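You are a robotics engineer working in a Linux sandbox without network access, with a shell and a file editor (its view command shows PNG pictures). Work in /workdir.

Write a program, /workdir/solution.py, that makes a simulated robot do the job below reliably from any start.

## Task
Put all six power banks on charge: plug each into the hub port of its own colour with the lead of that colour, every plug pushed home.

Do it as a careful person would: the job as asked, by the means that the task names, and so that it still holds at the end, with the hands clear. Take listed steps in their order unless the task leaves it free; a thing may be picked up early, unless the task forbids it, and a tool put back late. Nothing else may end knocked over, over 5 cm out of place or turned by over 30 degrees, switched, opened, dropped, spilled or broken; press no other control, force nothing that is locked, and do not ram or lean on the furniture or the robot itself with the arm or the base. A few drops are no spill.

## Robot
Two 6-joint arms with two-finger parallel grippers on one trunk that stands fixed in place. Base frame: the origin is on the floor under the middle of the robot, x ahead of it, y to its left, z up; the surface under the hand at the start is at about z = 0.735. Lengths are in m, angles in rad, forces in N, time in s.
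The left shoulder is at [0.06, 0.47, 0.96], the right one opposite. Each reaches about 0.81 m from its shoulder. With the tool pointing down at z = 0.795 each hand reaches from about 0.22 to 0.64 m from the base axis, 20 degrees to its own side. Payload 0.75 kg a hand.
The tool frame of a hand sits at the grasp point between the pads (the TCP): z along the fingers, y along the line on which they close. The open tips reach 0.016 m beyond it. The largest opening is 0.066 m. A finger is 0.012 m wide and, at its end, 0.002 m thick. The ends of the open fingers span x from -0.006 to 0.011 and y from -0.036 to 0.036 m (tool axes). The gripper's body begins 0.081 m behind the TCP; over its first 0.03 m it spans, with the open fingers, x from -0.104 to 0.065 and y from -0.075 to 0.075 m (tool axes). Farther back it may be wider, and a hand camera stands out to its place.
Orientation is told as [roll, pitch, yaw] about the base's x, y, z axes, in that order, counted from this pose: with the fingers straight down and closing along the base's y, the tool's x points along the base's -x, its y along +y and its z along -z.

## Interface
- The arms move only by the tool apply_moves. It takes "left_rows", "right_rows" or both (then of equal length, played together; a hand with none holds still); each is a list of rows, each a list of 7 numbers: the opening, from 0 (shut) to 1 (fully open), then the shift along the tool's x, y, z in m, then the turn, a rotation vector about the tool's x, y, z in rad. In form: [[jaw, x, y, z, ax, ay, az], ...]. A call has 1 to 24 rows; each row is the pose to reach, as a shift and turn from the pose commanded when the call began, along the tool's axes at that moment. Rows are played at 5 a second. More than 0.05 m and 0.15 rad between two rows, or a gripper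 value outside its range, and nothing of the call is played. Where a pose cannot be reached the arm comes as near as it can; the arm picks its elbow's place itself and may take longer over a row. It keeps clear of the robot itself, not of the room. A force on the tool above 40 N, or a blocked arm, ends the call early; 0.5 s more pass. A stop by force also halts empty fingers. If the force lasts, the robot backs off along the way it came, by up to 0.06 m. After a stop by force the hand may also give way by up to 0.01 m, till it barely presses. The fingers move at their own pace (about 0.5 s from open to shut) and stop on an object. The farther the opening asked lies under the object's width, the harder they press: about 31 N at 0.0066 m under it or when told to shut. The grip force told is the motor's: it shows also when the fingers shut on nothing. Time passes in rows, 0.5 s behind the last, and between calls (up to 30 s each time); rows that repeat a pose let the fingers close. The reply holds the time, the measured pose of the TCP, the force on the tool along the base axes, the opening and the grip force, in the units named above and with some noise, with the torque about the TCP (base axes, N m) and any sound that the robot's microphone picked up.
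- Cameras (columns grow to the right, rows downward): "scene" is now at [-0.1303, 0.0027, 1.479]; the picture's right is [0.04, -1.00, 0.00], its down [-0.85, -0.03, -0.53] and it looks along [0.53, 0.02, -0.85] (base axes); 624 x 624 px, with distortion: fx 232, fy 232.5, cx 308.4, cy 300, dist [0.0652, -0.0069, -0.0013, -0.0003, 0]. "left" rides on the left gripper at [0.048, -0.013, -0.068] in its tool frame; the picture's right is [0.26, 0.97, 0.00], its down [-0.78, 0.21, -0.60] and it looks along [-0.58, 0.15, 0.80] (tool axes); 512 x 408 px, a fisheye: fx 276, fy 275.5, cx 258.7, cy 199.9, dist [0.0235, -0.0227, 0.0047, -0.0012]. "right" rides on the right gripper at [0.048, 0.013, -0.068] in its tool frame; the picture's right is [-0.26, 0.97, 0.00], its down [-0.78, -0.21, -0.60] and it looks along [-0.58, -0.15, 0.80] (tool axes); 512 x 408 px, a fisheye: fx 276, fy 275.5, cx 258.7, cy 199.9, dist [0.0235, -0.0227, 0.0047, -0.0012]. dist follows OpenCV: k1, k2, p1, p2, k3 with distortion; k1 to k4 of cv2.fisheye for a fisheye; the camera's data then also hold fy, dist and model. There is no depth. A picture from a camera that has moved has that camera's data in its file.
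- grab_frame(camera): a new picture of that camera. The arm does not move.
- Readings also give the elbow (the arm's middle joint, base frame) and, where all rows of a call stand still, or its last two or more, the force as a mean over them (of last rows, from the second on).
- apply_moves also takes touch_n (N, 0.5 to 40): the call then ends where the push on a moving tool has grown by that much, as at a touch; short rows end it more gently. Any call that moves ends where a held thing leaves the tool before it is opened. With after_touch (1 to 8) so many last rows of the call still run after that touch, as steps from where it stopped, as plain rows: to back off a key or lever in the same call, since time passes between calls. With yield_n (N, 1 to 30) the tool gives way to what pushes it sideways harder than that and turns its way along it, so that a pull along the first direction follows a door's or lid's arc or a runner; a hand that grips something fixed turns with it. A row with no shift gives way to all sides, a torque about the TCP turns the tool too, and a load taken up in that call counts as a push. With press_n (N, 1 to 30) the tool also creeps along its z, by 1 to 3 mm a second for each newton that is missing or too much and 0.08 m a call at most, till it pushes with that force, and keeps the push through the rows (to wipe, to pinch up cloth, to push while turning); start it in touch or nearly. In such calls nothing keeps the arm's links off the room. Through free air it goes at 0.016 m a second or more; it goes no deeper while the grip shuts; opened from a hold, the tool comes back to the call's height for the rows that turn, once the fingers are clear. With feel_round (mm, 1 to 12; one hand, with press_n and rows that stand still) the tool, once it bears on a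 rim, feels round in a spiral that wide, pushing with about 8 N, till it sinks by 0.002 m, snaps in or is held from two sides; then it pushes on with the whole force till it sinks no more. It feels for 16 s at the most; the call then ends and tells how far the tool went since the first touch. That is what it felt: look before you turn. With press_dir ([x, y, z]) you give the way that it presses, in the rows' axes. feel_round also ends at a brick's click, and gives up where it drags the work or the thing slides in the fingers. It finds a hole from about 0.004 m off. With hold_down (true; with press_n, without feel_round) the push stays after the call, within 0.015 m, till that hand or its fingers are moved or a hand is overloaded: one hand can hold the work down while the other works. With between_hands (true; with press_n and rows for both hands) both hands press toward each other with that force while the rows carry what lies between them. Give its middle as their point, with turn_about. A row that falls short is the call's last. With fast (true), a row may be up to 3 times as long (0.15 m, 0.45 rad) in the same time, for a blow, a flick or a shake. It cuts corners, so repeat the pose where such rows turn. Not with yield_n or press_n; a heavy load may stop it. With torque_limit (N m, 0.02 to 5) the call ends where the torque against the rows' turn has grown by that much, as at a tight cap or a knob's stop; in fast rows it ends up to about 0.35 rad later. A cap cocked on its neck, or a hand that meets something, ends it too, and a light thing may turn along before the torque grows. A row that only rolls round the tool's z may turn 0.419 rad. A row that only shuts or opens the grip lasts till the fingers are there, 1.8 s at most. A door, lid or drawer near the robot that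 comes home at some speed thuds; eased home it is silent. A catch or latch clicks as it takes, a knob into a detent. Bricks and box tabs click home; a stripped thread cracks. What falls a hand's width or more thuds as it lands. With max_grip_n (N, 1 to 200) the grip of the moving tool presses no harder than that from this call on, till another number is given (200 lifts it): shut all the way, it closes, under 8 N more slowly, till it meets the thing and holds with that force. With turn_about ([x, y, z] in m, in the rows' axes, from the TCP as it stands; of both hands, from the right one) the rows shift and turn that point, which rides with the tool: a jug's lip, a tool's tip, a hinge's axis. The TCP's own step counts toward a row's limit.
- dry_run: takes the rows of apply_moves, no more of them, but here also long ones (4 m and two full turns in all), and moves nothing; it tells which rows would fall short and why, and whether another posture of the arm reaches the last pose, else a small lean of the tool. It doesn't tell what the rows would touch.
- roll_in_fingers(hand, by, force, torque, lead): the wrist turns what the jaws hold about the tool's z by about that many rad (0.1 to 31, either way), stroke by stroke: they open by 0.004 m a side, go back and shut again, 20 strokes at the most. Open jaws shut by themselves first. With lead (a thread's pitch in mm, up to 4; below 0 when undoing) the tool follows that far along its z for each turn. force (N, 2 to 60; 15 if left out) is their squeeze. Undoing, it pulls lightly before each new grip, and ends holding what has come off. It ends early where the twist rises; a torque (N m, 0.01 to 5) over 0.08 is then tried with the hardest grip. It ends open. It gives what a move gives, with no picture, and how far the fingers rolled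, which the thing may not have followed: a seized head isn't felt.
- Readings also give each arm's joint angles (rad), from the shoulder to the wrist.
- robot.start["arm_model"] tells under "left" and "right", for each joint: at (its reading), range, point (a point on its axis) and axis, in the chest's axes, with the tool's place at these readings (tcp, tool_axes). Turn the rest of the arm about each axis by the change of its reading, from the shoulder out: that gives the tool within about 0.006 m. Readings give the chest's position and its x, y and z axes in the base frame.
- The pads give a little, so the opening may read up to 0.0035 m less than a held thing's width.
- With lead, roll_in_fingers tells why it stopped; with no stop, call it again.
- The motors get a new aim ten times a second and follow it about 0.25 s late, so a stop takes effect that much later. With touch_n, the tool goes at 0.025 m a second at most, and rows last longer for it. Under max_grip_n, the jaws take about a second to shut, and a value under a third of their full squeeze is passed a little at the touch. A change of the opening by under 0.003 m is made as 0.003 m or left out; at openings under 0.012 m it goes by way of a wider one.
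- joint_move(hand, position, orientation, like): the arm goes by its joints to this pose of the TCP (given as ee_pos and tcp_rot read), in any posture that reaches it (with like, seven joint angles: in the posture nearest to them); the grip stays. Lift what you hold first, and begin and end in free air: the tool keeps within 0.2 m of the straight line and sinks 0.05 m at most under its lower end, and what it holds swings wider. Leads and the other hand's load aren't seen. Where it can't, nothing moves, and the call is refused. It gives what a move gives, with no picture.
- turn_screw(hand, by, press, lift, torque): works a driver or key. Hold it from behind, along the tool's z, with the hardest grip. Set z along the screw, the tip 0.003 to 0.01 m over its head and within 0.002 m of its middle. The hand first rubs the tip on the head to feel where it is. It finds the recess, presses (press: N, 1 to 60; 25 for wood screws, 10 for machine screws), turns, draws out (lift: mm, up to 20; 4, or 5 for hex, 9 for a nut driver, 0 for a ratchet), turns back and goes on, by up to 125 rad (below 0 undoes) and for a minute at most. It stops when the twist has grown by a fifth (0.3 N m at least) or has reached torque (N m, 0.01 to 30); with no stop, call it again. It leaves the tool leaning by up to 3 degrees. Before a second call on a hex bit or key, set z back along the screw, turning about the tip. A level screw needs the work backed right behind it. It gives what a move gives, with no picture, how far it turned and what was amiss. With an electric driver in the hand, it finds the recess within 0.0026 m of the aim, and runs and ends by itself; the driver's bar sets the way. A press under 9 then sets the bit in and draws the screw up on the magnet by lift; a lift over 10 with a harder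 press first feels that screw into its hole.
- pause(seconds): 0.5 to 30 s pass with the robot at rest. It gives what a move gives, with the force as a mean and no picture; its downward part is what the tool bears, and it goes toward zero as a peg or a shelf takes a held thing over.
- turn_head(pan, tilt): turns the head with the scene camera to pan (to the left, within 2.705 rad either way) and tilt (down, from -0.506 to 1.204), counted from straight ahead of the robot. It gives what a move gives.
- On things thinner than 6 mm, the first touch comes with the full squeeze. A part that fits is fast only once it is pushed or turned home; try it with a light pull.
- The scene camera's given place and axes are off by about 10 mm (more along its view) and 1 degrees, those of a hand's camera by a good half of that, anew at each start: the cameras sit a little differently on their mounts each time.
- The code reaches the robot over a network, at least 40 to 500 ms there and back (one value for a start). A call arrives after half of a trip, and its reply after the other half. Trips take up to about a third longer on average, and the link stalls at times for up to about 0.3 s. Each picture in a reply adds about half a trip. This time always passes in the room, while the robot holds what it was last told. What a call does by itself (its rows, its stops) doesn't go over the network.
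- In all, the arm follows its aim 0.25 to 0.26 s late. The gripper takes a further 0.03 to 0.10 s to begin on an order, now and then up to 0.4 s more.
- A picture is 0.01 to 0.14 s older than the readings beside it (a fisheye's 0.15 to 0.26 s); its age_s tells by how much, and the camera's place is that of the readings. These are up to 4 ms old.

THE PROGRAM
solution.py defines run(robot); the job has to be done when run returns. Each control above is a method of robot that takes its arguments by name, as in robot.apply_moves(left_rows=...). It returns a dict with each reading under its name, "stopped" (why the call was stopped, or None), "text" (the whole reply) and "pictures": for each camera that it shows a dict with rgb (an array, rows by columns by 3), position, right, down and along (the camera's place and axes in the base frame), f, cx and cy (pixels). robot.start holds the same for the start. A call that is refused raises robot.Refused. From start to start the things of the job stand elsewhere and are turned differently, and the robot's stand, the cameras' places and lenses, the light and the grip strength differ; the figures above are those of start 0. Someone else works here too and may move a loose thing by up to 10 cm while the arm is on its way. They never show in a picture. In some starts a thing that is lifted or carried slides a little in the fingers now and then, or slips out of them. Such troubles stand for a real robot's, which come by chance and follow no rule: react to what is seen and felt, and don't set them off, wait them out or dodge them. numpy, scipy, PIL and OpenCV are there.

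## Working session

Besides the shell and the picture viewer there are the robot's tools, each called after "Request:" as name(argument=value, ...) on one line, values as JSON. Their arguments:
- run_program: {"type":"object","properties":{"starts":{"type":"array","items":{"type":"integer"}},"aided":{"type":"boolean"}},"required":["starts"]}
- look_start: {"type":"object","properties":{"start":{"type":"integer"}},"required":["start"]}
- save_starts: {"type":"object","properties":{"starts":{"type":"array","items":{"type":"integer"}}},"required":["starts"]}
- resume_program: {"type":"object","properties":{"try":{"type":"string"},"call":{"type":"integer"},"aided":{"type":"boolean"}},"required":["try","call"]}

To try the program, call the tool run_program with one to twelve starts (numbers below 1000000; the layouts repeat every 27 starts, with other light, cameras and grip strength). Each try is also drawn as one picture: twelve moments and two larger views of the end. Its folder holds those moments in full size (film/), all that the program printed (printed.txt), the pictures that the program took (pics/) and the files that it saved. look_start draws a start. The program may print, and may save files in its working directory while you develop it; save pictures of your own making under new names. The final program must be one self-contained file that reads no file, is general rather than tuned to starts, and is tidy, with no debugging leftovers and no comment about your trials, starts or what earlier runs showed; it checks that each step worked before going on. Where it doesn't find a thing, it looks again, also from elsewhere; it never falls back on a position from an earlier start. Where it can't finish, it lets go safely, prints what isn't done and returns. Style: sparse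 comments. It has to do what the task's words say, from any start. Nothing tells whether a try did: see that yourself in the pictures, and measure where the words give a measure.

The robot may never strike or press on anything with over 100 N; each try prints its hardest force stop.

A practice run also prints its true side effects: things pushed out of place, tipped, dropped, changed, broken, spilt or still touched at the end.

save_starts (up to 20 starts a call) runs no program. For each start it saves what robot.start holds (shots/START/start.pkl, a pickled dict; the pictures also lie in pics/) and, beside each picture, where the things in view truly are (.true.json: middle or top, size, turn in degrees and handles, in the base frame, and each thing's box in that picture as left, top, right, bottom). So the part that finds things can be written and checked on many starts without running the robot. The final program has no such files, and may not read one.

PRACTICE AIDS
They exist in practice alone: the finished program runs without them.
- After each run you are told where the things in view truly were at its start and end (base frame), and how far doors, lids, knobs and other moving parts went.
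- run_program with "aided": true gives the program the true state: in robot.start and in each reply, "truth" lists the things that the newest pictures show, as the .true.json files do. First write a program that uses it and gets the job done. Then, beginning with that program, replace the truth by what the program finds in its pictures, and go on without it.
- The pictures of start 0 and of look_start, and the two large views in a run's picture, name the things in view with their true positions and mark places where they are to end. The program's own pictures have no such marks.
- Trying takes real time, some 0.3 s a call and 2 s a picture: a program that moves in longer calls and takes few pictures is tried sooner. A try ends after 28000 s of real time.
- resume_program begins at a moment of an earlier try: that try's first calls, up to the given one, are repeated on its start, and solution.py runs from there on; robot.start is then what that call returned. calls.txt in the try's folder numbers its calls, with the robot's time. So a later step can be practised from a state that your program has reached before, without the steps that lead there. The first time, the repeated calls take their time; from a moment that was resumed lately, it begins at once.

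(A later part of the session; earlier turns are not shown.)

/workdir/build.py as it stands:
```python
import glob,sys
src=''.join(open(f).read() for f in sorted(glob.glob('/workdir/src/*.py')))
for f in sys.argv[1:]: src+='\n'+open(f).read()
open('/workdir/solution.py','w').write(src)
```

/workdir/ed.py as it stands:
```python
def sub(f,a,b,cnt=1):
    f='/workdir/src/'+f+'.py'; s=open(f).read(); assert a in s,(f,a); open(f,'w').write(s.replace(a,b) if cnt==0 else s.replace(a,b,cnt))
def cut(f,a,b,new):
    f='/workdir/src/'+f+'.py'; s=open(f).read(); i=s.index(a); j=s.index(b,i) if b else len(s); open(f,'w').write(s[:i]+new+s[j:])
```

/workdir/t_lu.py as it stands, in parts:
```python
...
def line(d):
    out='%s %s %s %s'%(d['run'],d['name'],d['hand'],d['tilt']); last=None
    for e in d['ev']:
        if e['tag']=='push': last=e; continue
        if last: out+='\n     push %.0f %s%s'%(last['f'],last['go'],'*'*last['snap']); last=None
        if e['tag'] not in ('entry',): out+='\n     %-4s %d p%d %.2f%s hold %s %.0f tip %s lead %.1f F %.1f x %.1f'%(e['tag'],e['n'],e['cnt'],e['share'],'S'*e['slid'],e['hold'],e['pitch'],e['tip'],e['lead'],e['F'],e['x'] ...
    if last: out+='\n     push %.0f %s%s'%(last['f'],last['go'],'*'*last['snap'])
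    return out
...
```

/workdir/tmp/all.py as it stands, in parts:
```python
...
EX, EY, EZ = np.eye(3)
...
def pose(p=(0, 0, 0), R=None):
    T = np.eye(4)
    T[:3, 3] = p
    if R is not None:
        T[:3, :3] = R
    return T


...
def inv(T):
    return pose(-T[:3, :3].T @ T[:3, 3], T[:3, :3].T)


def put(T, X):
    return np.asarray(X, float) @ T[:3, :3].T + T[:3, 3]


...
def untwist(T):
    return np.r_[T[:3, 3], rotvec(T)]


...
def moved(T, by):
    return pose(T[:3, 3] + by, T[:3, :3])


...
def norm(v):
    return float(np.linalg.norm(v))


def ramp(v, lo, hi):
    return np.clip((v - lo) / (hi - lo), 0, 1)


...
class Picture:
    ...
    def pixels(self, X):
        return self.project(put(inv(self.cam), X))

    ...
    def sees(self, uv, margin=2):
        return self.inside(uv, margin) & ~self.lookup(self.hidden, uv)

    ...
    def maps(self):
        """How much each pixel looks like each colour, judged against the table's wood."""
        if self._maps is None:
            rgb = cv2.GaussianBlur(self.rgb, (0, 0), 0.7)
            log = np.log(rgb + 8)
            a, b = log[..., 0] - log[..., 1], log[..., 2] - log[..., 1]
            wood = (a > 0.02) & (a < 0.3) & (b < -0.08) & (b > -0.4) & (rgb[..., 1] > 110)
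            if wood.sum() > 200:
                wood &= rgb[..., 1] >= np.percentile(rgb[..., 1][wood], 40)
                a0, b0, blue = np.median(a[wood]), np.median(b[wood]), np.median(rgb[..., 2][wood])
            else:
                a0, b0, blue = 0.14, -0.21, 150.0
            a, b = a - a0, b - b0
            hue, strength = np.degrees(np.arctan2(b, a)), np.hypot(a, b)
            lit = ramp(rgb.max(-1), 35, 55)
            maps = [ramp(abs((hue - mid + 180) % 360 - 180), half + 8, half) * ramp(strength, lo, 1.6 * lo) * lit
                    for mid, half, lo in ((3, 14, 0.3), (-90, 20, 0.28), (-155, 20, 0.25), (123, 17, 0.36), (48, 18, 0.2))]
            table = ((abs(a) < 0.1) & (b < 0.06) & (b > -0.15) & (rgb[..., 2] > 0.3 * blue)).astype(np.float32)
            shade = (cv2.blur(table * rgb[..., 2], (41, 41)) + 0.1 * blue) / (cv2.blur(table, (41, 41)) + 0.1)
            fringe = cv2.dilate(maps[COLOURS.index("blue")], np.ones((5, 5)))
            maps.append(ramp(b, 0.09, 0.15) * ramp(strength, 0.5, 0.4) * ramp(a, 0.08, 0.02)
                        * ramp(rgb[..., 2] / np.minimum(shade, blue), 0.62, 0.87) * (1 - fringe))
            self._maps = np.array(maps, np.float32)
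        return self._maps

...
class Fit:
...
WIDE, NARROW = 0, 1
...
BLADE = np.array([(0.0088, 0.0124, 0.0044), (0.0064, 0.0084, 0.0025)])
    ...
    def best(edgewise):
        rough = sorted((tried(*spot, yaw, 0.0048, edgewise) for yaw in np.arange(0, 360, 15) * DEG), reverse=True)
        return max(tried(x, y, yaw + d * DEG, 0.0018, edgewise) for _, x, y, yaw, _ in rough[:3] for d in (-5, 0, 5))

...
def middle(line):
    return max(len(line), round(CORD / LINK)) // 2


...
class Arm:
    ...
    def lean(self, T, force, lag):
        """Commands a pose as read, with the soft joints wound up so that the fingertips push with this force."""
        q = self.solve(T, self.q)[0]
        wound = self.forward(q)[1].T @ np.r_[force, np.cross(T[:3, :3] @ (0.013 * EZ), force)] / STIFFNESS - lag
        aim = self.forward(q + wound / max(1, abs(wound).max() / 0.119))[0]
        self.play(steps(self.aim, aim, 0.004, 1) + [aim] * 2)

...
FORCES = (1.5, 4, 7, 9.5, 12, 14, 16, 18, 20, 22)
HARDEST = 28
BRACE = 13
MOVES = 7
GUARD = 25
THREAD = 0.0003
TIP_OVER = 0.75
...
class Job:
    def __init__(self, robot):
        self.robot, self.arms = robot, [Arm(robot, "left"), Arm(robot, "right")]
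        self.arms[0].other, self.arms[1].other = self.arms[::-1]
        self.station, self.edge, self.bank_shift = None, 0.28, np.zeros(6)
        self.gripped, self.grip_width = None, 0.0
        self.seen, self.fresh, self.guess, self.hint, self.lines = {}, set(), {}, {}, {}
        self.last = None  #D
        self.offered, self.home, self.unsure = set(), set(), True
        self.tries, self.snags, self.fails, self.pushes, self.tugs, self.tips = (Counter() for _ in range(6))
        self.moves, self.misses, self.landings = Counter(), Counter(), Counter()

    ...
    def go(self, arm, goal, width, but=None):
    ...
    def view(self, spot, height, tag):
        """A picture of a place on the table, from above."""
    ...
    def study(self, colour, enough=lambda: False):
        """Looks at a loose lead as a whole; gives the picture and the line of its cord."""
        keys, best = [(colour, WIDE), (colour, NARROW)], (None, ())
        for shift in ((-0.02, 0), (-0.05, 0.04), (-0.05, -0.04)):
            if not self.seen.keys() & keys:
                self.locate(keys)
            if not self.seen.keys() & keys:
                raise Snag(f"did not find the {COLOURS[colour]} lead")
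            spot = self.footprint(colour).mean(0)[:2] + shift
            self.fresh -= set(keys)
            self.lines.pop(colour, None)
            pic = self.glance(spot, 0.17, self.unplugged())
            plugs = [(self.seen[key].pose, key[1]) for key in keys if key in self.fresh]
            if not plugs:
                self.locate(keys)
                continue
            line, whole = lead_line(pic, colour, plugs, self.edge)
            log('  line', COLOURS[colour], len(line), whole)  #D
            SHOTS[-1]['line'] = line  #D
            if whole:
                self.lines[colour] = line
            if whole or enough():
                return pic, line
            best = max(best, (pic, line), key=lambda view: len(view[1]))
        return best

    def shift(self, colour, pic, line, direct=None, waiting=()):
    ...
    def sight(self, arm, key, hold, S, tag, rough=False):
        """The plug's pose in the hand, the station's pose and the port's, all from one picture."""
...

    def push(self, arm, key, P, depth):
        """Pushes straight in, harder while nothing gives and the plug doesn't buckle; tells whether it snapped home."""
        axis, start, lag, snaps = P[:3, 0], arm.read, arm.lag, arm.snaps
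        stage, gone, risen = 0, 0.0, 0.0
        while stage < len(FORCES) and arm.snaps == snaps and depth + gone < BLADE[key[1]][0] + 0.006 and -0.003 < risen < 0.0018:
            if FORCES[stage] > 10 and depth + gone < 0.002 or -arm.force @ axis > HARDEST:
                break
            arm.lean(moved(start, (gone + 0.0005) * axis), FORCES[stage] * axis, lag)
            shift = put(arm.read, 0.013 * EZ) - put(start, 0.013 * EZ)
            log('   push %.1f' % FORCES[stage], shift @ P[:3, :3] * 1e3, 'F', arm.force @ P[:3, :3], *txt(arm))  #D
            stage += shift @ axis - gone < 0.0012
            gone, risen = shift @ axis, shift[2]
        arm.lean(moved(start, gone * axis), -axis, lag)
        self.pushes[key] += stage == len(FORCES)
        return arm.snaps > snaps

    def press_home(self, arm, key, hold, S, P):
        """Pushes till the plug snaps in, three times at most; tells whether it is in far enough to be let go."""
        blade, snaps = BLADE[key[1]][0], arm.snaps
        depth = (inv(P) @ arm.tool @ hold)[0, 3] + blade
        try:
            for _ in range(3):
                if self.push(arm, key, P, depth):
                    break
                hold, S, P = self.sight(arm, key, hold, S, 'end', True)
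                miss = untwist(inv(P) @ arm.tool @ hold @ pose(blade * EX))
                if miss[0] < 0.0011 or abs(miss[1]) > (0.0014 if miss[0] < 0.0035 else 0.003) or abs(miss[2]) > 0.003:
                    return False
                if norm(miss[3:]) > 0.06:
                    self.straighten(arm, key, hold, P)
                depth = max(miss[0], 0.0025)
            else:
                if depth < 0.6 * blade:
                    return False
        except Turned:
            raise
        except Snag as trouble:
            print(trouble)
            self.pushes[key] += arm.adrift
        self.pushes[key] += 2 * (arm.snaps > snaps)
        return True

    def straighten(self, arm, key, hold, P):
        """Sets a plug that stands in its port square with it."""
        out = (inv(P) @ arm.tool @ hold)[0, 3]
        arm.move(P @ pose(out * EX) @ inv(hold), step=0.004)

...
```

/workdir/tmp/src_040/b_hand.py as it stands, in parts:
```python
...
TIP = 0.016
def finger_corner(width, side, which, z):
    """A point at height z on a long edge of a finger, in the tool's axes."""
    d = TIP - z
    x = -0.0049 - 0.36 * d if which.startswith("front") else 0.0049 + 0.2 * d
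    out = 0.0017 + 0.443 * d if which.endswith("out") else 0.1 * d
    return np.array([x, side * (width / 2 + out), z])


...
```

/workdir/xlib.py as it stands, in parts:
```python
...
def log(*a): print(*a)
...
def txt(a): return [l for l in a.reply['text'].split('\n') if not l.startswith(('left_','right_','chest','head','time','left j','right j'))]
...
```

```bash
cd /workdir; cat src/b_hand.py | head -40; cat > e7.py <<'EOF'
from ed import *
cut('g_job','''    def push(self''','''    def straighten''','''    def push(self, arm, key, P, depth):
        """Pushes straight in, harder while nothing gives and the plug doesn't buckle; tells whether it pushed its hardest."""
        axis, start, lag, snaps = P[:3, 0], arm.read, arm.lag, arm.snaps
        stage, gone, risen = 0, 0.0, 0.0
        while stage < len(FORCES) and arm.snaps == snaps and depth + gone < BLADE[key[1]][0] + 0.006 and -0.003 < risen < 0.0018:
            if FORCES[stage] > 10 and depth + gone < 0.002 or -arm.force @ axis > HARDEST:
                break
            arm.lean(moved(start, (gone + 0.0005) * axis), FORCES[stage] * axis, lag)
            shift = put(arm.read, 0.013 * EZ) - put(start, 0.013 * EZ)
            log('   push %.1f' % FORCES[stage], shift @ P[:3, :3] * 1e3, 'F', arm.force @ P[:3, :3], *txt(arm))  #D
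            stage += shift @ axis - gone < 0.0012
            gone, risen = shift @ axis, shift[2]
        arm.lean(moved(start, gone * axis), -axis, lag)
        return stage == len(FORCES)

    def press_home(self, arm, key, hold, S, P):
        """Pushes till the plug snaps in, three times at most; tells whether it is in far enough to be let go."""
        blade, snaps, firm = BLADE[key[1]][0], arm.snaps, False
        depth = (inv(P) @ arm.tool @ hold)[0, 3] + blade
        try:
            for _ in range(3):
                firm |= self.push(arm, key, P, depth)
                if arm.snaps > snaps:
                    break
                hold, S, P = self.sight(arm, key, hold, S, 'end', True)
                miss = untwist(inv(P) @ arm.tool @ hold @ pose(blade * EX))
                if miss[0] < 0.0011 or abs(miss[1]) > (0.0014 if miss[0] < 0.0035 else 0.003) or abs(miss[2]) > 0.003:
                    return False
                # Fingertips that reach the plug's face meet the hub before the plug is home; that takes a new grip.
                if put(inv(hold), finger_corner(0, 1, "front", TIP))[0] > -0.001 and arm.snaps == snaps:
                    return miss[0] > 0.5 * blade
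                if norm(miss[3:]) > 0.06:
                    self.straighten(arm, key, hold, P)
                depth = max(miss[0], 0.0025)
            else:
                if depth < 0.6 * blade:
                    return False
        except Turned:
            raise
        except Snag as trouble:
            print(trouble)
            firm |= arm.adrift
        self.proof[key] += SURE if arm.snaps > snaps else firm
        return True

''')
sub('g_job','self.pushes','self.proof',0)
sub('g_job','self.proof[key] >= 2','self.proof[key] >= SURE')
sub('g_job','min(self.proof[key], 1)','min(self.proof[key], SURE - 1)')
sub('g_job','MOVES = 7\n','MOVES = 7\nSURE = 3  # a plug that hasn\'t snapped in counts as home only after hard pushes with so many different grips\n')
sub('g_job','''        for shift in ((-0.02, 0), (-0.05, 0.04), (-0.05, -0.04)):''','''        for shift in ((-0.035, 0), (-0.06, 0), (-0.05, 0.04), (-0.05, -0.04)):''')
sub('g_job','''            if whole or enough():
''','''            if whole and pic.sees(pic.pixels(line[middle(line)]), 8) or enough():
''')
sub('a_base','''            table = ((abs(a)''','''            # In bright light, yellow's red and green are both clipped.
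            maps[1] = np.maximum(maps[1], ramp(rgb[..., 1], 244, 250) * ramp(b, -0.06, -0.12))
            table = ((abs(a)''')
EOF
python3 e7.py
```

```text
# ---------------------------------------------------------------- the fingers as their own camera sees them

TIP = 0.016


def finger_corner(width, side, which, z):
    """A point at height z on a long edge of a finger, in the tool's axes."""
    d = TIP - z
    x = -0.0049 - 0.36 * d if which.startswith("front") else 0.0049 + 0.2 * d
    out = 0.0017 + 0.443 * d if which.endswith("out") else 0.1 * d
    return np.array([x, side * (width / 2 + out), z])


def finger_edges(width, M):
    E, dark = Edges(), (-0.33, -0.33, -0.33)
    for side in (1, -1):
        at = lambda which, z: finger_corner(width, side, which, z)
        if side * inv(M)[1, 3] < width / 2 - 0.003:
            E.add(at("front", 0.014), at("front", -0.035), 25, -EX, dark, 1)
            E.add(at("front", TIP) + 0.0015 * EX, at("back", TIP) - 0.0015 * EX, 8, EZ, dark, 1)
        E.add(at("back out", 0.014), at("back out", -0.022), 20, (1, side, 0), dark, 1)
    return E.array()


def finger_shadow(pic, mount, width, grow, sides=(1, -1)):
    """The pixels that the fingers cover."""
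    mask = np.zeros((pic.h, pic.w), np.uint8)
    profile = ((-0.02, -0.026), (0.013, -0.026), (0.02, -0.033), (0.024, -0.042), (0.023, -0.05), (0.016, -0.06), (-0.033, -0.062))
    for side in sides:
        blade = [finger_corner(width, side, w, z) for w in ("front", "back", "back out", "front out") for z in (TIP, -0.03)]
        root = [(x, side * (width / 2 + out), z) for x, z in profile for out in (0.1 * (TIP - z), 0.028)]
        for corners in (np.array(blade), np.array(root)):
            t = np.linspace(0, 1, 21)[:, None, None, None]
            P = put(inv(mount), (corners[:, None] * t + corners[None] * (1 - t)).reshape(-1, 3))
            shown = (P[:, 2] > 0.002) & (np.linalg.norm(P, axis=1) > 0.03)
            outline = cv2.convexHull(np.rint(8 * pic.project(P[shown])).astype(np.int32))
            cv2.fillConvexPoly(mask, outline, 1, shift=3)
    return cv2.dilate(mask, cv2.getStructuringElement(cv2.MORPH_ELLIPSE, (2 * grow + 1,) * 2)) > 0
```

```bash
cd /workdir; cat > e7.py <<'EOF'
from ed import *
sub('g_job','"front", TIP))[0] > -0.001','"front", TIP))[0] > -0.002')
sub('g_job','keys, best = [(colour, WIDE), (colour, NARROW)], (None, ())','keys, best = [(colour, WIDE), (colour, NARROW)], (False, 0, None, ())')
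sub('g_job','''            best = max(best, (pic, line), key=lambda view: len(view[1]))
        return best
''','''            best = max(best, (whole, len(line), pic, line), key=lambda view: view[:2])
        return best[2:]
''')
EOF
python3 e7.py; python3 build.py xlib.py; python3 lint.py
```

```text
undefined {}
unused ['run', 'SCENE']
set only []
no attr []
```

Request:
run_program(starts=[83,84,85,90,95,91,94,75,76,77,78,79])

```text
start 83: the program ran to its end; ended at 1298 s after 781 calls; force stops 0; side effects: none; picture: runs/041_start83/film.png
truly, at the start (base frame, m): short red lead middle [0.353, 0.172, 0.737]; wide red plug middle [0.428, 0.212, 0.739], turned -76.0 degrees; narrow red plug middle [0.439, 0.174, 0.739], turned -76.0 degrees; short yellow lead middle [0.288, 0.146, 0.738]; wide yellow plug middle [0.368, 0.128, 0.74], turned -117.0 degrees; narrow yellow plug middle [0.359, 0.092, 0.739], turned -118.0 degrees; short green lead middle [0.356, 0.264, 0.737]; wide green plug middle [0.413, 0.328, 0.739], turned -55.0 degrees; narrow green plug middle [0.436, 0.295, 0.739], turned -55.0 degrees; short blue lead middle [0.389, -0.501, 0.737]; wide blue plug middle [0.474, -0.495, 0.739], turned -100.0 degrees; narrow blue plug middle [0.468, -0.534, 0.739], turned -100.0 degrees; short pink lead middle [0.272, -0.614, 0.737]; wide pink plug middle [0.349, -0.576, 0.739], turned -78.0 degrees; narrow pink plug middle [0.358, -0.615, 0.739], turned -78.0 degrees; short white lead middle [0.401, -0.407, 0.737]
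truly, at the end (base frame, m): short red lead middle [0.284, -0.025, 0.781]; wide red plug middle [0.334, 0.009, 0.763], turned -89.0 degrees; narrow red plug middle [0.386, -0.018, 0.808], turned -88.0 degrees; short yellow lead middle [0.285, -0.079, 0.785]; wide yellow plug middle [0.335, -0.048, 0.763], turned -89.0 degrees; narrow yellow plug middle [0.387, -0.073, 0.808], turned -88.0 degrees; short green lead middle [0.286, -0.134, 0.786]; wide green plug middle [0.337, -0.103, 0.763], turned -89.0 degrees; narrow green plug middle [0.389, -0.13, 0.808], turned -88.0 degrees; short blue lead middle [0.289, -0.192, 0.777]; wide blue plug middle [0.338, -0.159, 0.763], turned -89.0 degrees; narrow blue plug middle [0.39, -0.187, 0.808], turned -89.0 degrees; short pink lead middle [0.29, -0.248, 0.778]; wide pink plug middle [0.339, -0.215, 0.763], turned -89.0 degrees; narrow pink plug middle [0.391, -0.242, 0.808], turned -89.0 degrees; short white lead middle [0.291, -0.306, 0.781]
 [ 0.1  0.  -0.1]
[774]  seat s 89 0.95 p 60 0.94 [-0.4 -0.1  0.1] [-0.1  0.4  0.1]
[776]  seat s 50 1.00 p 54 0.93 [-0.3  0.1  0.1] [-0.2 -0.3  0. ]
CHECKED 12 776
                                                                                                                                                                                                                                                                                                                                                                                                                                                                                                                                                                                                                                                                                                                                                                                                                                                                                                                                                                                                                                                                                                                                                                                                                                                                          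                                                                                                                                                                                                                                                                                                                                                                                                                                                                                                                                                                                                                                                                                                                                                                                                                                                                                                                                                                                                                                                                                                                  
RESULT 12 home; tries 21 missing

start 84: the program ran to its end; ended at 1553 s after 891 calls; force stops 0; side effects: none; picture: runs/041_start84/film.png
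truly, at the start (base frame, m): short red lead middle [0.284, 0.246, 0.737]; wide red plug middle [0.367, 0.267, 0.739], turned -90.0 degrees; narrow red plug middle [0.368, 0.227, 0.739], turned -90.0 degrees; short yellow lead middle [0.354, 0.155, 0.737]; wide yellow plug middle [0.433, 0.188, 0.739], turned -81.0 degrees; narrow yellow plug middle [0.44, 0.148, 0.739], turned -81.0 degrees; short green lead middle [0.272, 0.315, 0.737]; wide green plug middle [0.341, 0.365, 0.739], turned -68.0 degrees; narrow green plug middle [0.357, 0.328, 0.739], turned -68.0 degrees; short blue lead middle [0.437, -0.429, 0.737]; wide blue plug middle [0.52, -0.413, 0.739], turned -93.0 degrees; narrow blue plug middle [0.519, -0.453, 0.739], turned -93.0 degrees; short pink lead middle [0.288, -0.473, 0.737]; wide pink plug middle [0.373, -0.476, 0.739], turned -106.0 degrees; narrow pink plug middle [0.363, -0.514, 0.739], turned -106.0 degrees; short white lead middle [0.242, -0.24, 0.737]
truly, at the end (base frame, m): short red lead middle [0.376, 0.055, 0.766]; wide red plug middle [0.428, 0.076, 0.763], turned -101.0 degrees; narrow red plug middle [0.473, 0.038, 0.808], turned -101.0 degrees; short yellow lead middle [0.362, -0.004, 0.782]; wide yellow plug middle [0.417, 0.02, 0.763], turned -100.0 degrees; narrow yellow plug middle [0.463, -0.017, 0.808], turned -100.0 degrees; short green lead middle [0.351, -0.057, 0.781]; wide green plug middle [0.407, -0.035, 0.763], turned -101.0 degrees; narrow green plug middle [0.452, -0.072, 0.808], turned -101.0 degrees; short blue lead middle [0.341, -0.112, 0.78]; wide blue plug middle [0.396, -0.09, 0.763], turned -101.0 degrees; narrow blue plug middle [0.442, -0.127, 0.808], turned -101.0 degrees; short pink lead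 middle [0.33, -0.167, 0.78]; wide pink plug middle [0.386, -0.145, 0.763], turned -101.0 degrees; narrow pink plug middle [0.431, -0.182, 0.809], turned -101.0 degrees; short white lead middle [0.32, -0.223, 0.781]
 [-0.3 -0.5 -0.6]
[884]  seat s 89 0.96 p 59 0.89 [-0.4 -0.1  0.1] [-0.3  0.3 -0.2]
[886]  seat s 49 1.00 p 35 0.66 [-0.5  0.3  0.1] [-0.   0.3 -0.4]
CHECKED 12 886
                                                                                                                                                                                                                                                                                                                                                                                                                                                                                                                                                                                                                                                                                                                                                                                                                                                                                                                                                                                                                                                                                                                                                                                                                                                                                                                                                                                                                                                                                                                                                                                                                                                                                                                                                                                                                                                                                                                                                                                                                                                                                                   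                                                                                                                                                                                                                                                                                         
RESULT 12 home; tries 23 missing

start 85: the program ran to its end; ended at 1248 s after 746 calls; force stops 0; side effects: none; picture: runs/041_start85/film.png
truly, at the start (base frame, m): short red lead middle [0.382, 0.292, 0.737]; wide red plug middle [0.452, 0.332, 0.739], turned -65.0 degrees; narrow red plug middle [0.47, 0.297, 0.739], turned -65.0 degrees; short yellow lead middle [0.235, 0.227, 0.737]; wide yellow plug middle [0.313, 0.261, 0.739], turned -80.0 degrees; narrow yellow plug middle [0.321, 0.222, 0.739], turned -80.0 degrees; short green lead middle [0.315, 0.46, 0.737]; wide green plug middle [0.398, 0.437, 0.739], turned -120.0 degrees; narrow green plug middle [0.379, 0.401, 0.739], turned -120.0 degrees; short blue lead middle [0.442, -0.258, 0.739]; wide blue plug middle [0.518, -0.249, 0.739], turned -100.0 degrees; narrow blue plug middle [0.511, -0.289, 0.739], turned -100.0 degrees; short pink lead middle [0.446, -0.459, 0.737]; wide pink plug middle [0.504, -0.396, 0.739], turned -56.0 degrees; narrow pink plug middle [0.527, -0.429, 0.739], turned -56.0 degrees; short white lead middle [0.311, -0.273, 0.737]
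truly, at the end (base frame, m): short red lead middle [0.297, 0.142, 0.783]; wide red plug middle [0.352, 0.161, 0.763], turned -93.0 degrees; narrow red plug middle [0.401, 0.129, 0.808], turned -93.0 degrees; short yellow lead middle [0.296, 0.076, 0.78]; wide yellow plug middle [0.349, 0.105, 0.763], turned -93.0 degrees; narrow yellow plug middle [0.398, 0.073, 0.808], turned -93.0 degrees; short green lead middle [0.293, 0.02, 0.78]; wide green plug middle [0.345, 0.049, 0.763], turned -93.0 degrees; narrow green plug middle [0.395, 0.019, 0.808], turned -93.0 degrees; short blue lead middle [0.3, -0.03, 0.778]; wide blue plug middle [0.342, -0.007, 0.763], turned -93.0 degrees; narrow blue plug middle [0.391, -0.037, 0.809], turned -93.0 degrees; short pink lead middle [0.287, -0.092, 0.78]; wide pink plug middle [0.339, -0.063, 0.763], turned -93.0 degrees; narrow pink plug middle [0.388, -0.093, 0.808], turned -93.0 degrees; short white lead middle [0.284, -0.151, 0.782]
 [-0.  -0.1 -0.3]
[739]  seat s 87 0.97 p 57 0.95 [-0.5 -0.1  0.1] [-0.3 -0.2  0.2]
[741]  seat s 45 0.98 p 42 0.81 [-0.6  0.2  0.1] [-0.3  1.  -0.1]
CHECKED 12 741
                                                                                                                                                                                                                                                                                                                                                                                                                                                                                                                                                                                                                                                                                                                                                                                                                                                                                                                                                                                                                                                                                                                                                                                                                                                                                      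                                                                                                                                                                                                                                                                                                                                                                                                                                                                                                                                                                                                                                                                                                                                                                                                                                                                                                                                                                                                                                                                                                      
RESULT 12 home; tries 19 missing

start 90: the program ran to its end; ended at 1376 s after 847 calls; force stops 0; side effects: none; picture: runs/041_start90/film.png
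truly, at the start (base frame, m): short red lead middle [0.44, 0.301, 0.742]; wide red plug middle [0.522, 0.28, 0.739], turned -120.0 degrees; narrow red plug middle [0.503, 0.245, 0.739], turned -120.0 degrees; short yellow lead middle [0.261, 0.128, 0.737]; wide yellow plug middle [0.326, 0.183, 0.739], turned -63.0 degrees; narrow yellow plug middle [0.345, 0.148, 0.739], turned -63.0 degrees; short green lead middle [0.377, 0.33, 0.737]; wide green plug middle [0.457, 0.36, 0.739], turned -84.0 degrees; narrow green plug middle [0.462, 0.32, 0.739], turned -84.0 degrees; short blue lead middle [0.442, -0.286, 0.738]; wide blue plug middle [0.53, -0.278, 0.739], turned -122.0 degrees; narrow blue plug middle [0.509, -0.312, 0.739], turned -122.0 degrees; short pink lead middle [0.241, -0.426, 0.737]; wide pink plug middle [0.319, -0.39, 0.739], turned -80.0 degrees; narrow pink plug middle [0.327, -0.43, 0.739], turned -80.0 degrees; short white lead middle [0.368, -0.251, 0.737]
truly, at the end (base frame, m): short red lead middle [0.399, 0.157, 0.781]; wide red plug middle [0.456, 0.176, 0.763], turned -105.0 degrees; narrow red plug middle [0.498, 0.135, 0.808], turned -104.0 degrees; short yellow lead middle [0.384, 0.106, 0.781]; wide yellow plug middle [0.442, 0.122, 0.763], turned -105.0 degrees; narrow yellow plug middle [0.484, 0.082, 0.808], turned -105.0 degrees; short green lead middle [0.369, 0.05, 0.778]; wide green plug middle [0.427, 0.067, 0.763], turned -105.0 degrees; narrow green plug middle [0.468, 0.028, 0.808], turned -105.0 degrees; short blue lead middle [0.378, -0.016, 0.789]; wide blue plug middle [0.413, 0.013, 0.763], turned -105.0 degrees; narrow blue plug middle [0.456, -0.026, 0.809], turned -105.0 degrees; short pink lead middle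 [0.341, -0.058, 0.78]; wide pink plug middle [0.398, -0.041, 0.763], turned -105.0 degrees; narrow pink plug middle [0.441, -0.081, 0.809], turned -105.0 degrees; short white lead middle [0.327, -0.115, 0.781]
 [-0.  -0.3 -0.8]
[840]  seat s 82 0.89 p 56 0.88 [-0.5 -0.   0.1] [-0.2 -0.3 -0.1]
[842]  seat s 41 1.00 p 40 0.77 [-0.4  0.3  0.1] [-0.1  0.5 -0.5]
CHECKED 12 842
                                                                                                                                                                                                                                                                                                                                                                                                                                                                                                                                                                                                                                                                                                                                                                                                                                                                                                                                                                                                                                                                                                                                                                                                                                                                                                                                                                                                                                                                                                                                                                                                                                                                                                                                                                                                                                                                                                                                                                                                                                                                                                        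                                                                                                                                                                                                                                                                                    
RESULT 12 home; tries 21 missing

start 95: the program ran to its end; ended at 1684 s after 987 calls; force stops 1, the hardest at 48 N; side effects: none; picture: runs/041_start95/film.png
truly, at the start (base frame, m): short red lead middle [0.424, 0.148, 0.737]; wide red plug middle [0.48, 0.212, 0.739], turned -55.0 degrees; narrow red plug middle [0.504, 0.18, 0.739], turned -55.0 degrees; short yellow lead middle [0.274, 0.09, 0.737]; wide yellow plug middle [0.344, 0.14, 0.739], turned -68.0 degrees; narrow yellow plug middle [0.36, 0.103, 0.739], turned -68.0 degrees; short green lead middle [0.439, 0.336, 0.737]; wide green plug middle [0.521, 0.312, 0.739], turned -120.0 degrees; narrow green plug middle [0.502, 0.277, 0.739], turned -120.0 degrees; short blue lead middle [0.25, -0.497, 0.737]; wide blue plug middle [0.33, -0.468, 0.739], turned -84.0 degrees; narrow blue plug middle [0.335, -0.508, 0.739], turned -84.0 degrees; short pink lead middle [0.373, -0.597, 0.737]; wide pink plug middle [0.457, -0.582, 0.739], turned -94.0 degrees; narrow pink plug middle [0.456, -0.622, 0.739], turned -94.0 degrees; short white lead middle [0.28, -0.369, 0.737]
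truly, at the end (base frame, m): short red lead middle [0.355, -0.012, 0.764]; wide red plug middle [0.403, 0.032, 0.762], turned -100.0 degrees; narrow red plug middle [0.444, -0.009, 0.808], turned -94.0 degrees; short yellow lead middle [0.329, 0.044, 0.759]; wide yellow plug middle [0.391, -0.02, 0.763], turned 73.0 degrees; narrow yellow plug middle [0.332, 0.117, 0.742], turned -78.0 degrees; short green lead middle [0.321, -0.094, 0.779]; wide green plug middle [0.378, -0.076, 0.763], turned -104.0 degrees; narrow green plug middle [0.421, -0.115, 0.808], turned -104.0 degrees; short blue lead middle [0.307, -0.15, 0.779]; wide blue plug middle [0.364, -0.131, 0.763], turned -104.0 degrees; narrow blue plug middle [0.407, -0.17, 0.808], turned -104.0 degrees; short pink lead middle [0.294, -0.204, 0.779]; wide pink plug middle [0.351, -0.185, 0.763], turned -104.0 degrees; narrow pink plug middle [0.394, -0.224, 0.808], turned -104.0 degrees; short white lead middle [0.281, -0.263, 0.779]
-0.5  0.7 -1.5] [-0.4 -1.3  3.6]
[974] open 0.59 35 [11.5  1.4 10.6] [179.    0.4 -13.9] width 0.0109
 carried [ 7.9 -9.3 -5.3] 0.0109
STEP narrow yellow plug 982
                                                                                                                                                                                                                                                                                                                                                                                                                                                                                                                                                                                                                                                                                                                                                                                                                                                                                                                                                                                                                                                                                                                                                                                                                                                                        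                                                                                                                                                                                                                                                                                                                                                                                                                                                                                                                                                                                                                                                                                                                                                                                                                                                                                                                                                                                                                                                                                                                    
RESULT 11 home; tries 36 missing yN

start 91: the program ran to its end; ended at 1358 s after 756 calls; force stops 0; side effects: none; picture: runs/041_start91/film.png
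truly, at the start (base frame, m): short red lead middle [0.311, 0.322, 0.737]; wide red plug middle [0.389, 0.358, 0.739], turned -79.0 degrees; narrow red plug middle [0.397, 0.319, 0.739], turned -79.0 degrees; short yellow lead middle [0.243, 0.179, 0.736]; wide yellow plug middle [0.304, 0.239, 0.739], turned -59.0 degrees; narrow yellow plug middle [0.325, 0.205, 0.739], turned -59.0 degrees; short green lead middle [0.496, 0.357, 0.737]; wide green plug middle [0.555, 0.419, 0.739], turned -57.0 degrees; narrow green plug middle [0.577, 0.386, 0.739], turned -57.0 degrees; short blue lead middle [0.444, -0.364, 0.737]; wide blue plug middle [0.52, -0.325, 0.739], turned -76.0 degrees; narrow blue plug middle [0.53, -0.364, 0.739], turned -76.0 degrees; short pink lead middle [0.342, -0.428, 0.737]; wide pink plug middle [0.427, -0.437, 0.739], turned -110.0 degrees; narrow pink plug middle [0.414, -0.475, 0.739], turned -110.0 degrees; short white lead middle [0.465, -0.176, 0.737]
truly, at the end (base frame, m): short red lead middle [0.389, 0.156, 0.776]; wide red plug middle [0.439, 0.188, 0.763], turned -92.0 degrees; narrow red plug middle [0.489, 0.157, 0.808], turned -91.0 degrees; short yellow lead middle [0.385, 0.101, 0.78]; wide yellow plug middle [0.437, 0.132, 0.763], turned -92.0 degrees; narrow yellow plug middle [0.487, 0.101, 0.808], turned -92.0 degrees; short green lead middle [0.383, 0.047, 0.778]; wide green plug middle [0.435, 0.076, 0.763], turned -92.0 degrees; narrow green plug middle [0.485, 0.046, 0.808], turned -92.0 degrees; short blue lead middle [0.38, -0.009, 0.778]; wide blue plug middle [0.433, 0.019, 0.763], turned -92.0 degrees; narrow blue plug middle [0.483, -0.01, 0.808], turned -92.0 degrees; short pink lead middle [0.379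, -0.066, 0.78]; wide pink plug middle [0.431, -0.037, 0.763], turned -92.0 degrees; narrow pink plug middle [0.481, -0.066, 0.809], turned -92.0 degrees; short white lead middle [0.377, -0.124, 0.784]
 [-0.1 -0.5 -0.4]
[749]  seat s 96 0.91 p 53 0.90 [-0.5  0.   0.1] [-0.1  0.1 -0.2]
[751]  seat s 63 0.97 p 43 0.83 [-0.7 -0.   0.2] [-0.2  1.8 -0.4]
CHECKED 12 751
                                                                                                                                                                                                                                                                                                                                                                                                                                                                                                                                                                                                                                                                                                                                                                                                                                                                                                                                                                                                                                                                                                                                                                                                                                                                                                                                                                                                                                                                                                                                                                                                                                                                                                                                                                                                                                                                                                                                                                                                                                                                                                                 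                                                                                                                                                                                                                                                                           
RESULT 12 home; tries 19 missing

start 94: the program ran to its end; ended at 1126 s after 712 calls; force stops 0; side effects: none; picture: runs/041_start94/film.png
truly, at the start (base frame, m): short red lead middle [0.454, 0.266, 0.737]; wide red plug middle [0.525, 0.314, 0.739], turned -70.0 degrees; narrow red plug middle [0.539, 0.276, 0.739], turned -70.0 degrees; short yellow lead middle [0.403, 0.163, 0.737]; wide yellow plug middle [0.479, 0.202, 0.739], turned -76.0 degrees; narrow yellow plug middle [0.489, 0.163, 0.739], turned -76.0 degrees; short green lead middle [0.27, 0.337, 0.737]; wide green plug middle [0.355, 0.326, 0.739], turned -111.0 degrees; narrow green plug middle [0.341, 0.288, 0.739], turned -111.0 degrees; short blue lead middle [0.428, -0.458, 0.737]; wide blue plug middle [0.497, -0.408, 0.739], turned -68.0 degrees; narrow blue plug middle [0.513, -0.445, 0.739], turned -68.0 degrees; short pink lead middle [0.454, -0.528, 0.737]; wide pink plug middle [0.536, -0.504, 0.739], turned -88.0 degrees; narrow pink plug middle [0.538, -0.544, 0.739], turned -88.0 degrees; short white lead middle [0.313, -0.322, 0.737]
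truly, at the end (base frame, m): short red lead middle [0.354, 0.055, 0.78]; wide red plug middle [0.41, 0.077, 0.763], turned -100.0 degrees; narrow red plug middle [0.455, 0.04, 0.808], turned -100.0 degrees; short yellow lead middle [0.357, -0.014, 0.776]; wide yellow plug middle [0.4, 0.022, 0.763], turned -100.0 degrees; narrow yellow plug middle [0.445, -0.014, 0.808], turned -100.0 degrees; short green lead middle [0.339, -0.05, 0.765]; wide green plug middle [0.39, -0.033, 0.763], turned -100.0 degrees; narrow green plug middle [0.436, -0.07, 0.808], turned -100.0 degrees; short blue lead middle [0.328, -0.108, 0.769]; wide blue plug middle [0.38, -0.089, 0.763], turned -100.0 degrees; narrow blue plug middle [0.427, -0.125, 0.808], turned -100.0 degrees; short pink lead middle [0.315, -0.167, 0.779]; wide pink plug middle [0.371, -0.144, 0.763], turned -100.0 degrees; narrow pink plug middle [0.415, -0.179, 0.808], turned -100.0 degrees; short white lead middle [0.306, -0.225, 0.781]
 [-0.  -0.1 -0.4]
[705]  seat s 83 0.90 p 58 0.89 [-0.4  0.   0.1] [-0.3  0.5 -0.3]
[707]  seat s 41 0.98 p 40 0.77 [-0.7 -0.1  0.1] [-0.3  0.7  0.1]
CHECKED 12 707
                                                                                                                                                                                                                                                                                                                                                                                                                                                                                                                                                                                                                                                                                                                                                                                                                                                                                                                                                                                                                                                                                                                                                                                                                                                                         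                                                                                                                                                                                                                                                                                                                                                                                                                                                                                                                                                                                                                                                                                                                                                                                                                                                                                                                                                                                                                                                                                                                   
RESULT 12 home; tries 17 missing

start 75: the program ran to its end; ended at 1608 s after 857 calls; force stops 0; side effects: none; picture: runs/041_start75/film.png
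truly, at the start (base frame, m): short red lead middle [0.393, 0.295, 0.737]; wide red plug middle [0.45, 0.36, 0.739], turned -54.0 degrees; narrow red plug middle [0.473, 0.328, 0.739], turned -55.0 degrees; short yellow lead middle [0.363, 0.214, 0.737]; wide yellow plug middle [0.439, 0.25, 0.739], turned -75.0 degrees; narrow yellow plug middle [0.445, 0.229, 0.739], turned -70.0 degrees; short green lead middle [0.288, 0.4, 0.737]; wide green plug middle [0.369, 0.428, 0.739], turned -85.0 degrees; narrow green plug middle [0.373, 0.388, 0.739], turned -85.0 degrees; short blue lead middle [0.437, -0.401, 0.737]; wide blue plug middle [0.5, -0.342, 0.739], turned -61.0 degrees; narrow blue plug middle [0.519, -0.377, 0.739], turned -62.0 degrees; short pink lead middle [0.391, -0.445, 0.739]; wide pink plug middle [0.476, -0.442, 0.74], turned -99.0 degrees; narrow pink plug middle [0.469, -0.478, 0.739], turned -103.0 degrees; short white lead middle [0.318, -0.219, 0.737]
truly, at the end (base frame, m): short red lead middle [0.391, 0.124, 0.77]; wide red plug middle [0.439, 0.155, 0.763], turned -87.0 degrees; narrow red plug middle [0.491, 0.13, 0.808], turned -87.0 degrees; short yellow lead middle [0.393, 0.063, 0.781]; wide yellow plug middle [0.442, 0.099, 0.763], turned -87.0 degrees; narrow yellow plug middle [0.494, 0.074, 0.808], turned -87.0 degrees; short green lead middle [0.397, 0.015, 0.768]; wide green plug middle [0.445, 0.043, 0.763], turned -87.0 degrees; narrow green plug middle [0.497, 0.018, 0.808], turned -87.0 degrees; short blue lead middle [0.401, -0.044, 0.77]; wide blue plug middle [0.448, -0.013, 0.763], turned -87.0 degrees; narrow blue plug middle [0.501, -0.038, 0.808], turned -87.0 degrees; short pink lead middle [0.401, -0.103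, 0.779]; wide pink plug middle [0.451, -0.069, 0.763], turned -86.0 degrees; narrow pink plug middle [0.502, -0.094, 0.808], turned -87.0 degrees; short white lead middle [0.405, -0.16, 0.781]
 [-0.2 -0.8 -0.7]
[850]  seat s 86 0.96 p 61 0.94 [-0.4  0.1  0.1] [-0.2  0.4  0.2]
[852]  seat s 31 0.97 p 42 0.79 [-0.6  0.2  0.1] [-0.1  2.3 -0.4]
CHECKED 12 852
                                                                                                                                                                                                                                                                                                                                                                                                                                                                                                                                                                                                                                                                                                                                                                                                                                                                                                                                                                                                                                                                                                                                                                                                                                                                                                                                                                                                                                                                                                                                                                                                                                                                                                                                                                                                                                                                                                                                                                                                                                                                                                                         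                                                                                                                                                                                                                                                                   
RESULT 12 home; tries 21 missing

start 76: the program ran to its end; ended at 1366 s after 705 calls; force stops 0; side effects: none; picture: runs/041_start76/film.png
truly, at the start (base frame, m): short red lead middle [0.438, 0.259, 0.737]; wide red plug middle [0.523, 0.26, 0.739], turned -103.0 degrees; narrow red plug middle [0.515, 0.221, 0.739], turned -103.0 degrees; short yellow lead middle [0.281, 0.008, 0.737]; wide yellow plug middle [0.355, 0.051, 0.739], turned -74.0 degrees; narrow yellow plug middle [0.367, 0.013, 0.739], turned -74.0 degrees; short green lead middle [0.514, 0.324, 0.737]; wide green plug middle [0.598, 0.309, 0.739], turned -114.0 degrees; narrow green plug middle [0.582, 0.272, 0.739], turned -114.0 degrees; short blue lead middle [0.491, -0.412, 0.738]; wide blue plug middle [0.569, -0.376, 0.739], turned -110.0 degrees; narrow blue plug middle [0.556, -0.414, 0.739], turned -110.0 degrees; short pink lead middle [0.445, -0.523, 0.737]; wide pink plug middle [0.523, -0.487, 0.739], turned -80.0 degrees; narrow pink plug middle [0.531, -0.526, 0.739], turned -80.0 degrees; short white lead middle [0.414, -0.458, 0.737]
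truly, at the end (base frame, m): short red lead middle [0.381, -0.017, 0.78]; wide red plug middle [0.43, 0.019, 0.763], turned -87.0 degrees; narrow red plug middle [0.482, -0.007, 0.808], turned -87.0 degrees; short yellow lead middle [0.383, -0.072, 0.779]; wide yellow plug middle [0.432, -0.037, 0.763], turned -87.0 degrees; narrow yellow plug middle [0.485, -0.063, 0.808], turned -87.0 degrees; short green lead middle [0.386, -0.128, 0.783]; wide green plug middle [0.435, -0.093, 0.763], turned -87.0 degrees; narrow green plug middle [0.488, -0.118, 0.808], turned -87.0 degrees; short blue lead middle [0.424, -0.2, 0.779]; wide blue plug middle [0.438, -0.149, 0.763], turned -87.0 degrees; narrow blue plug middle [0.491, -0.174, 0.809], turned -87.0 degrees; short pink lead middle [0.392, -0.239, 0.779]; wide pink plug middle [0.441, -0.205, 0.763], turned -88.0 degrees; narrow pink plug middle [0.494, -0.23, 0.808], turned -87.0 degrees; short white lead middle [0.396, -0.297, 0.781]
 [ 0.  -0.  -0.7]
[698]  seat s 93 0.94 p 63 0.95 [-0.3  0.   0.1] [-0.  -0.5  0.2]
[700]  seat s 64 1.00 p 45 0.85 [-0.4 -0.1  0.1] [-0.   0.4 -0.2]
CHECKED 12 700
                                                                                                                                                                                                                                                                                                                                                                                                                                                                                                                                                                                                                                                                                                                                                                                                                                                                                                                                                                                                                                                                                                                                                                                                                                                                            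                                                                                                                                                                                                                                                                                                                                                                                                                                                                                                                                                                                                                                                                                                                                                                                                                                                                                                                                                                                                                                                                                                                
RESULT 12 home; tries 18 missing

start 77: the program ran to its end; ended at 1272 s after 738 calls; force stops 0; side effects: none; picture: runs/041_start77/film.png
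truly, at the start (base frame, m): short red lead middle [0.434, 0.253, 0.741]; wide red plug middle [0.511, 0.288, 0.739], turned -79.0 degrees; narrow red plug middle [0.519, 0.249, 0.739], turned -79.0 degrees; short yellow lead middle [0.355, 0.243, 0.737]; wide yellow plug middle [0.439, 0.227, 0.739], turned -114.0 degrees; narrow yellow plug middle [0.423, 0.191, 0.739], turned -114.0 degrees; short green lead middle [0.482, 0.401, 0.737]; wide green plug middle [0.565, 0.382, 0.739], turned -117.0 degrees; narrow green plug middle [0.548, 0.346, 0.739], turned -117.0 degrees; short blue lead middle [0.29, -0.443, 0.737]; wide blue plug middle [0.341, -0.374, 0.739], turned -50.0 degrees; narrow blue plug middle [0.367, -0.404, 0.739], turned -50.0 degrees; short pink lead middle [0.449, -0.431, 0.737]; wide pink plug middle [0.533, -0.416, 0.739], turned -94.0 degrees; narrow pink plug middle [0.531, -0.456, 0.739], turned -94.0 degrees; short white lead middle [0.454, -0.312, 0.737]
truly, at the end (base frame, m): short red lead middle [0.38, 0.117, 0.786]; wide red plug middle [0.438, 0.134, 0.763], turned -102.0 degrees; narrow red plug middle [0.482, 0.096, 0.808], turned -102.0 degrees; short yellow lead middle [0.37, 0.06, 0.78]; wide yellow plug middle [0.427, 0.08, 0.763], turned -102.0 degrees; narrow yellow plug middle [0.471, 0.04, 0.808], turned -102.0 degrees; short green lead middle [0.358, 0.005, 0.78]; wide green plug middle [0.414, 0.025, 0.763], turned -102.0 degrees; narrow green plug middle [0.458, -0.013, 0.808], turned -102.0 degrees; short blue lead middle [0.346, -0.051, 0.78]; wide blue plug middle [0.402, -0.03, 0.763], turned -102.0 degrees; narrow blue plug middle [0.446, -0.068, 0.808], turned -102.0 degrees; short pink lead middle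 [0.334, -0.105, 0.78]; wide pink plug middle [0.39, -0.085, 0.763], turned -102.0 degrees; narrow pink plug middle [0.435, -0.123, 0.808], turned -103.0 degrees; short white lead middle [0.322, -0.161, 0.784]
 [-0.  -0.2 -0.5]
[731]  seat s 89 0.94 p 54 0.82 [-0.3 -0.2  0.1] [-0.1 -0.3  0.1]
[733]  seat s 59 1.00 p 42 0.81 [-0.6  0.2  0.1] [-0.2  2.   0.7]
CHECKED 12 733
                                                                                                                                                                                                                                                                                                                                                                                                                                                                                                                                                                                                                                                                                                                                                                                                                                                                                                                                                                                                                                                                                                                                                                                                                                                                                                                                                                                                                                                                                                                                                                                                                                                                                                                                                                                                                                                                                                                                                                                                                                                                                                         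                                                                                                                                                                                                                                                                                   
RESULT 12 home; tries 18 missing

start 78: the program ran to its end; ended at 1161 s after 733 calls; force stops 0; side effects: none; picture: runs/041_start78/film.png
truly, at the start (base frame, m): short red lead middle [0.408, 0.266, 0.738]; wide red plug middle [0.492, 0.284, 0.739], turned -101.0 degrees; narrow red plug middle [0.485, 0.244, 0.739], turned -101.0 degrees; short yellow lead middle [0.23, -0.02, 0.737]; wide yellow plug middle [0.288, 0.042, 0.739], turned -57.0 degrees; narrow yellow plug middle [0.311, 0.009, 0.739], turned -57.0 degrees; short green lead middle [0.335, 0.239, 0.737]; wide green plug middle [0.419, 0.252, 0.739], turned -95.0 degrees; narrow green plug middle [0.416, 0.212, 0.739], turned -95.0 degrees; short blue lead middle [0.346, -0.412, 0.737]; wide blue plug middle [0.431, -0.414, 0.739], turned -105.0 degrees; narrow blue plug middle [0.422, -0.453, 0.739], turned -105.0 degrees; short pink lead middle [0.45, -0.477, 0.737]; wide pink plug middle [0.535, -0.452, 0.739], turned -107.0 degrees; narrow pink plug middle [0.525, -0.491, 0.739], turned -107.0 degrees; short white lead middle [0.263, -0.361, 0.737]
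truly, at the end (base frame, m): short red lead middle [0.351, 0.035, 0.765]; wide red plug middle [0.387, 0.069, 0.763], turned -91.0 degrees; narrow red plug middle [0.437, 0.041, 0.809], turned -91.0 degrees; short yellow lead middle [0.334, -0.018, 0.779]; wide yellow plug middle [0.386, 0.013, 0.763], turned -91.0 degrees; narrow yellow plug middle [0.436, -0.016, 0.808], turned -91.0 degrees; short green lead middle [0.333, -0.074, 0.78]; wide green plug middle [0.385, -0.043, 0.763], turned -91.0 degrees; narrow green plug middle [0.435, -0.071, 0.808], turned -91.0 degrees; short blue lead middle [0.34, -0.121, 0.781]; wide blue plug middle [0.384, -0.099, 0.763], turned -91.0 degrees; narrow blue plug middle [0.435, -0.127, 0.809], turned -91.0 degrees; short pink lead middle [0.35, -0.184, 0.774]; wide pink plug middle [0.382, -0.155, 0.763], turned -91.0 degrees; narrow pink plug middle [0.434, -0.183, 0.809], turned -92.0 degrees; short white lead middle [0.331, -0.244, 0.781]
 [ 0.2 -0.3 -1. ]
[726]  seat s 77 0.95 p 55 0.95 [-0.1 -0.2 -0. ] [-0.  -1.5  0.2]
[728]  seat s 35 1.00 p 44 0.85 [-0.7  0.5  0.1] [-0.3 -0.8 -0.1]
CHECKED 12 728
                                                                                                                                                                                                                                                                                                                                                                                                                                                                                                                                                                                                                                                                                                                                                                                                                                                                                                                                                                                                                                                                                                                                                                                                                                                                             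                                                                                                                                                                                                                                                                                                                                                                                                                                                                                                                                                                                                                                                                                                                                                                                                                                                                                                                                                                                                                                                                                                               
RESULT 12 home; tries 18 missing

start 79: the program ran to its end; ended at 1165 s after 733 calls; force stops 0; side effects: none; picture: runs/041_start79/film.png
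truly, at the start (base frame, m): short red lead middle [0.55, 0.27, 0.738]; wide red plug middle [0.609, 0.33, 0.739], turned -53.0 degrees; narrow red plug middle [0.633, 0.298, 0.739], turned -53.0 degrees; short yellow lead middle [0.443, 0.254, 0.737]; wide yellow plug middle [0.528, 0.266, 0.739], turned -95.0 degrees; narrow yellow plug middle [0.525, 0.226, 0.739], turned -95.0 degrees; short green lead middle [0.416, 0.374, 0.737]; wide green plug middle [0.502, 0.372, 0.739], turned -105.0 degrees; narrow green plug middle [0.492, 0.333, 0.739], turned -105.0 degrees; short blue lead middle [0.503, -0.307, 0.738]; wide blue plug middle [0.586, -0.28, 0.739], turned -89.0 degrees; narrow blue plug middle [0.587, -0.32, 0.739], turned -89.0 degrees; short pink lead middle [0.494, -0.455, 0.737]; wide pink plug middle [0.562, -0.403, 0.739], turned -66.0 degrees; narrow pink plug middle [0.578, -0.439, 0.739], turned -66.0 degrees; short white lead middle [0.439, -0.301, 0.737]
truly, at the end (base frame, m): short red lead middle [0.391, 0.105, 0.782]; wide red plug middle [0.447, 0.122, 0.763], turned -99.0 degrees; narrow red plug middle [0.493, 0.086, 0.808], turned -99.0 degrees; short yellow lead middle [0.382, 0.044, 0.78]; wide yellow plug middle [0.437, 0.067, 0.763], turned -99.0 degrees; narrow yellow plug middle [0.484, 0.031, 0.808], turned -99.0 degrees; short green lead middle [0.374, -0.012, 0.783]; wide green plug middle [0.429, 0.012, 0.763], turned -99.0 degrees; narrow green plug middle [0.475, -0.025, 0.808], turned -99.0 degrees; short blue lead middle [0.368, -0.065, 0.768]; wide blue plug middle [0.42, -0.044, 0.763], turned -100.0 degrees; narrow blue plug middle [0.466, -0.079, 0.808], turned -100.0 degrees; short pink lead middle [0.355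, -0.122, 0.781]; wide pink plug middle [0.411, -0.099, 0.763], turned -99.0 degrees; narrow pink plug middle [0.457, -0.134, 0.809], turned -99.0 degrees; short white lead middle [0.347, -0.18, 0.78]
 [-0.   0.  -0.2]
[726]  seat s 84 0.93 p 66 0.97 [-0.1 -0.1  0. ] [ 0.3 -0.6 -0.1]
[728]  seat s 45 1.00 p 42 0.81 [-0.7  0.1  0.1] [-0.2 -0.6 -0. ]
CHECKED 12 728
                                                                                                                                                                                                                                                                                                                                                                                                                                                                                                                                                                                                                                                                                                                                                                                                                                                                                                                                                                                                                                                                                                                                                                                                                                                                                                                                                                                                                                                                                                                                                                                                                                                                                                                                                                                                                                                                                                                                                                                                                                                                                                                  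                                                                                                                                                                                                                                                                          
RESULT 12 home; tries 18 missing
```

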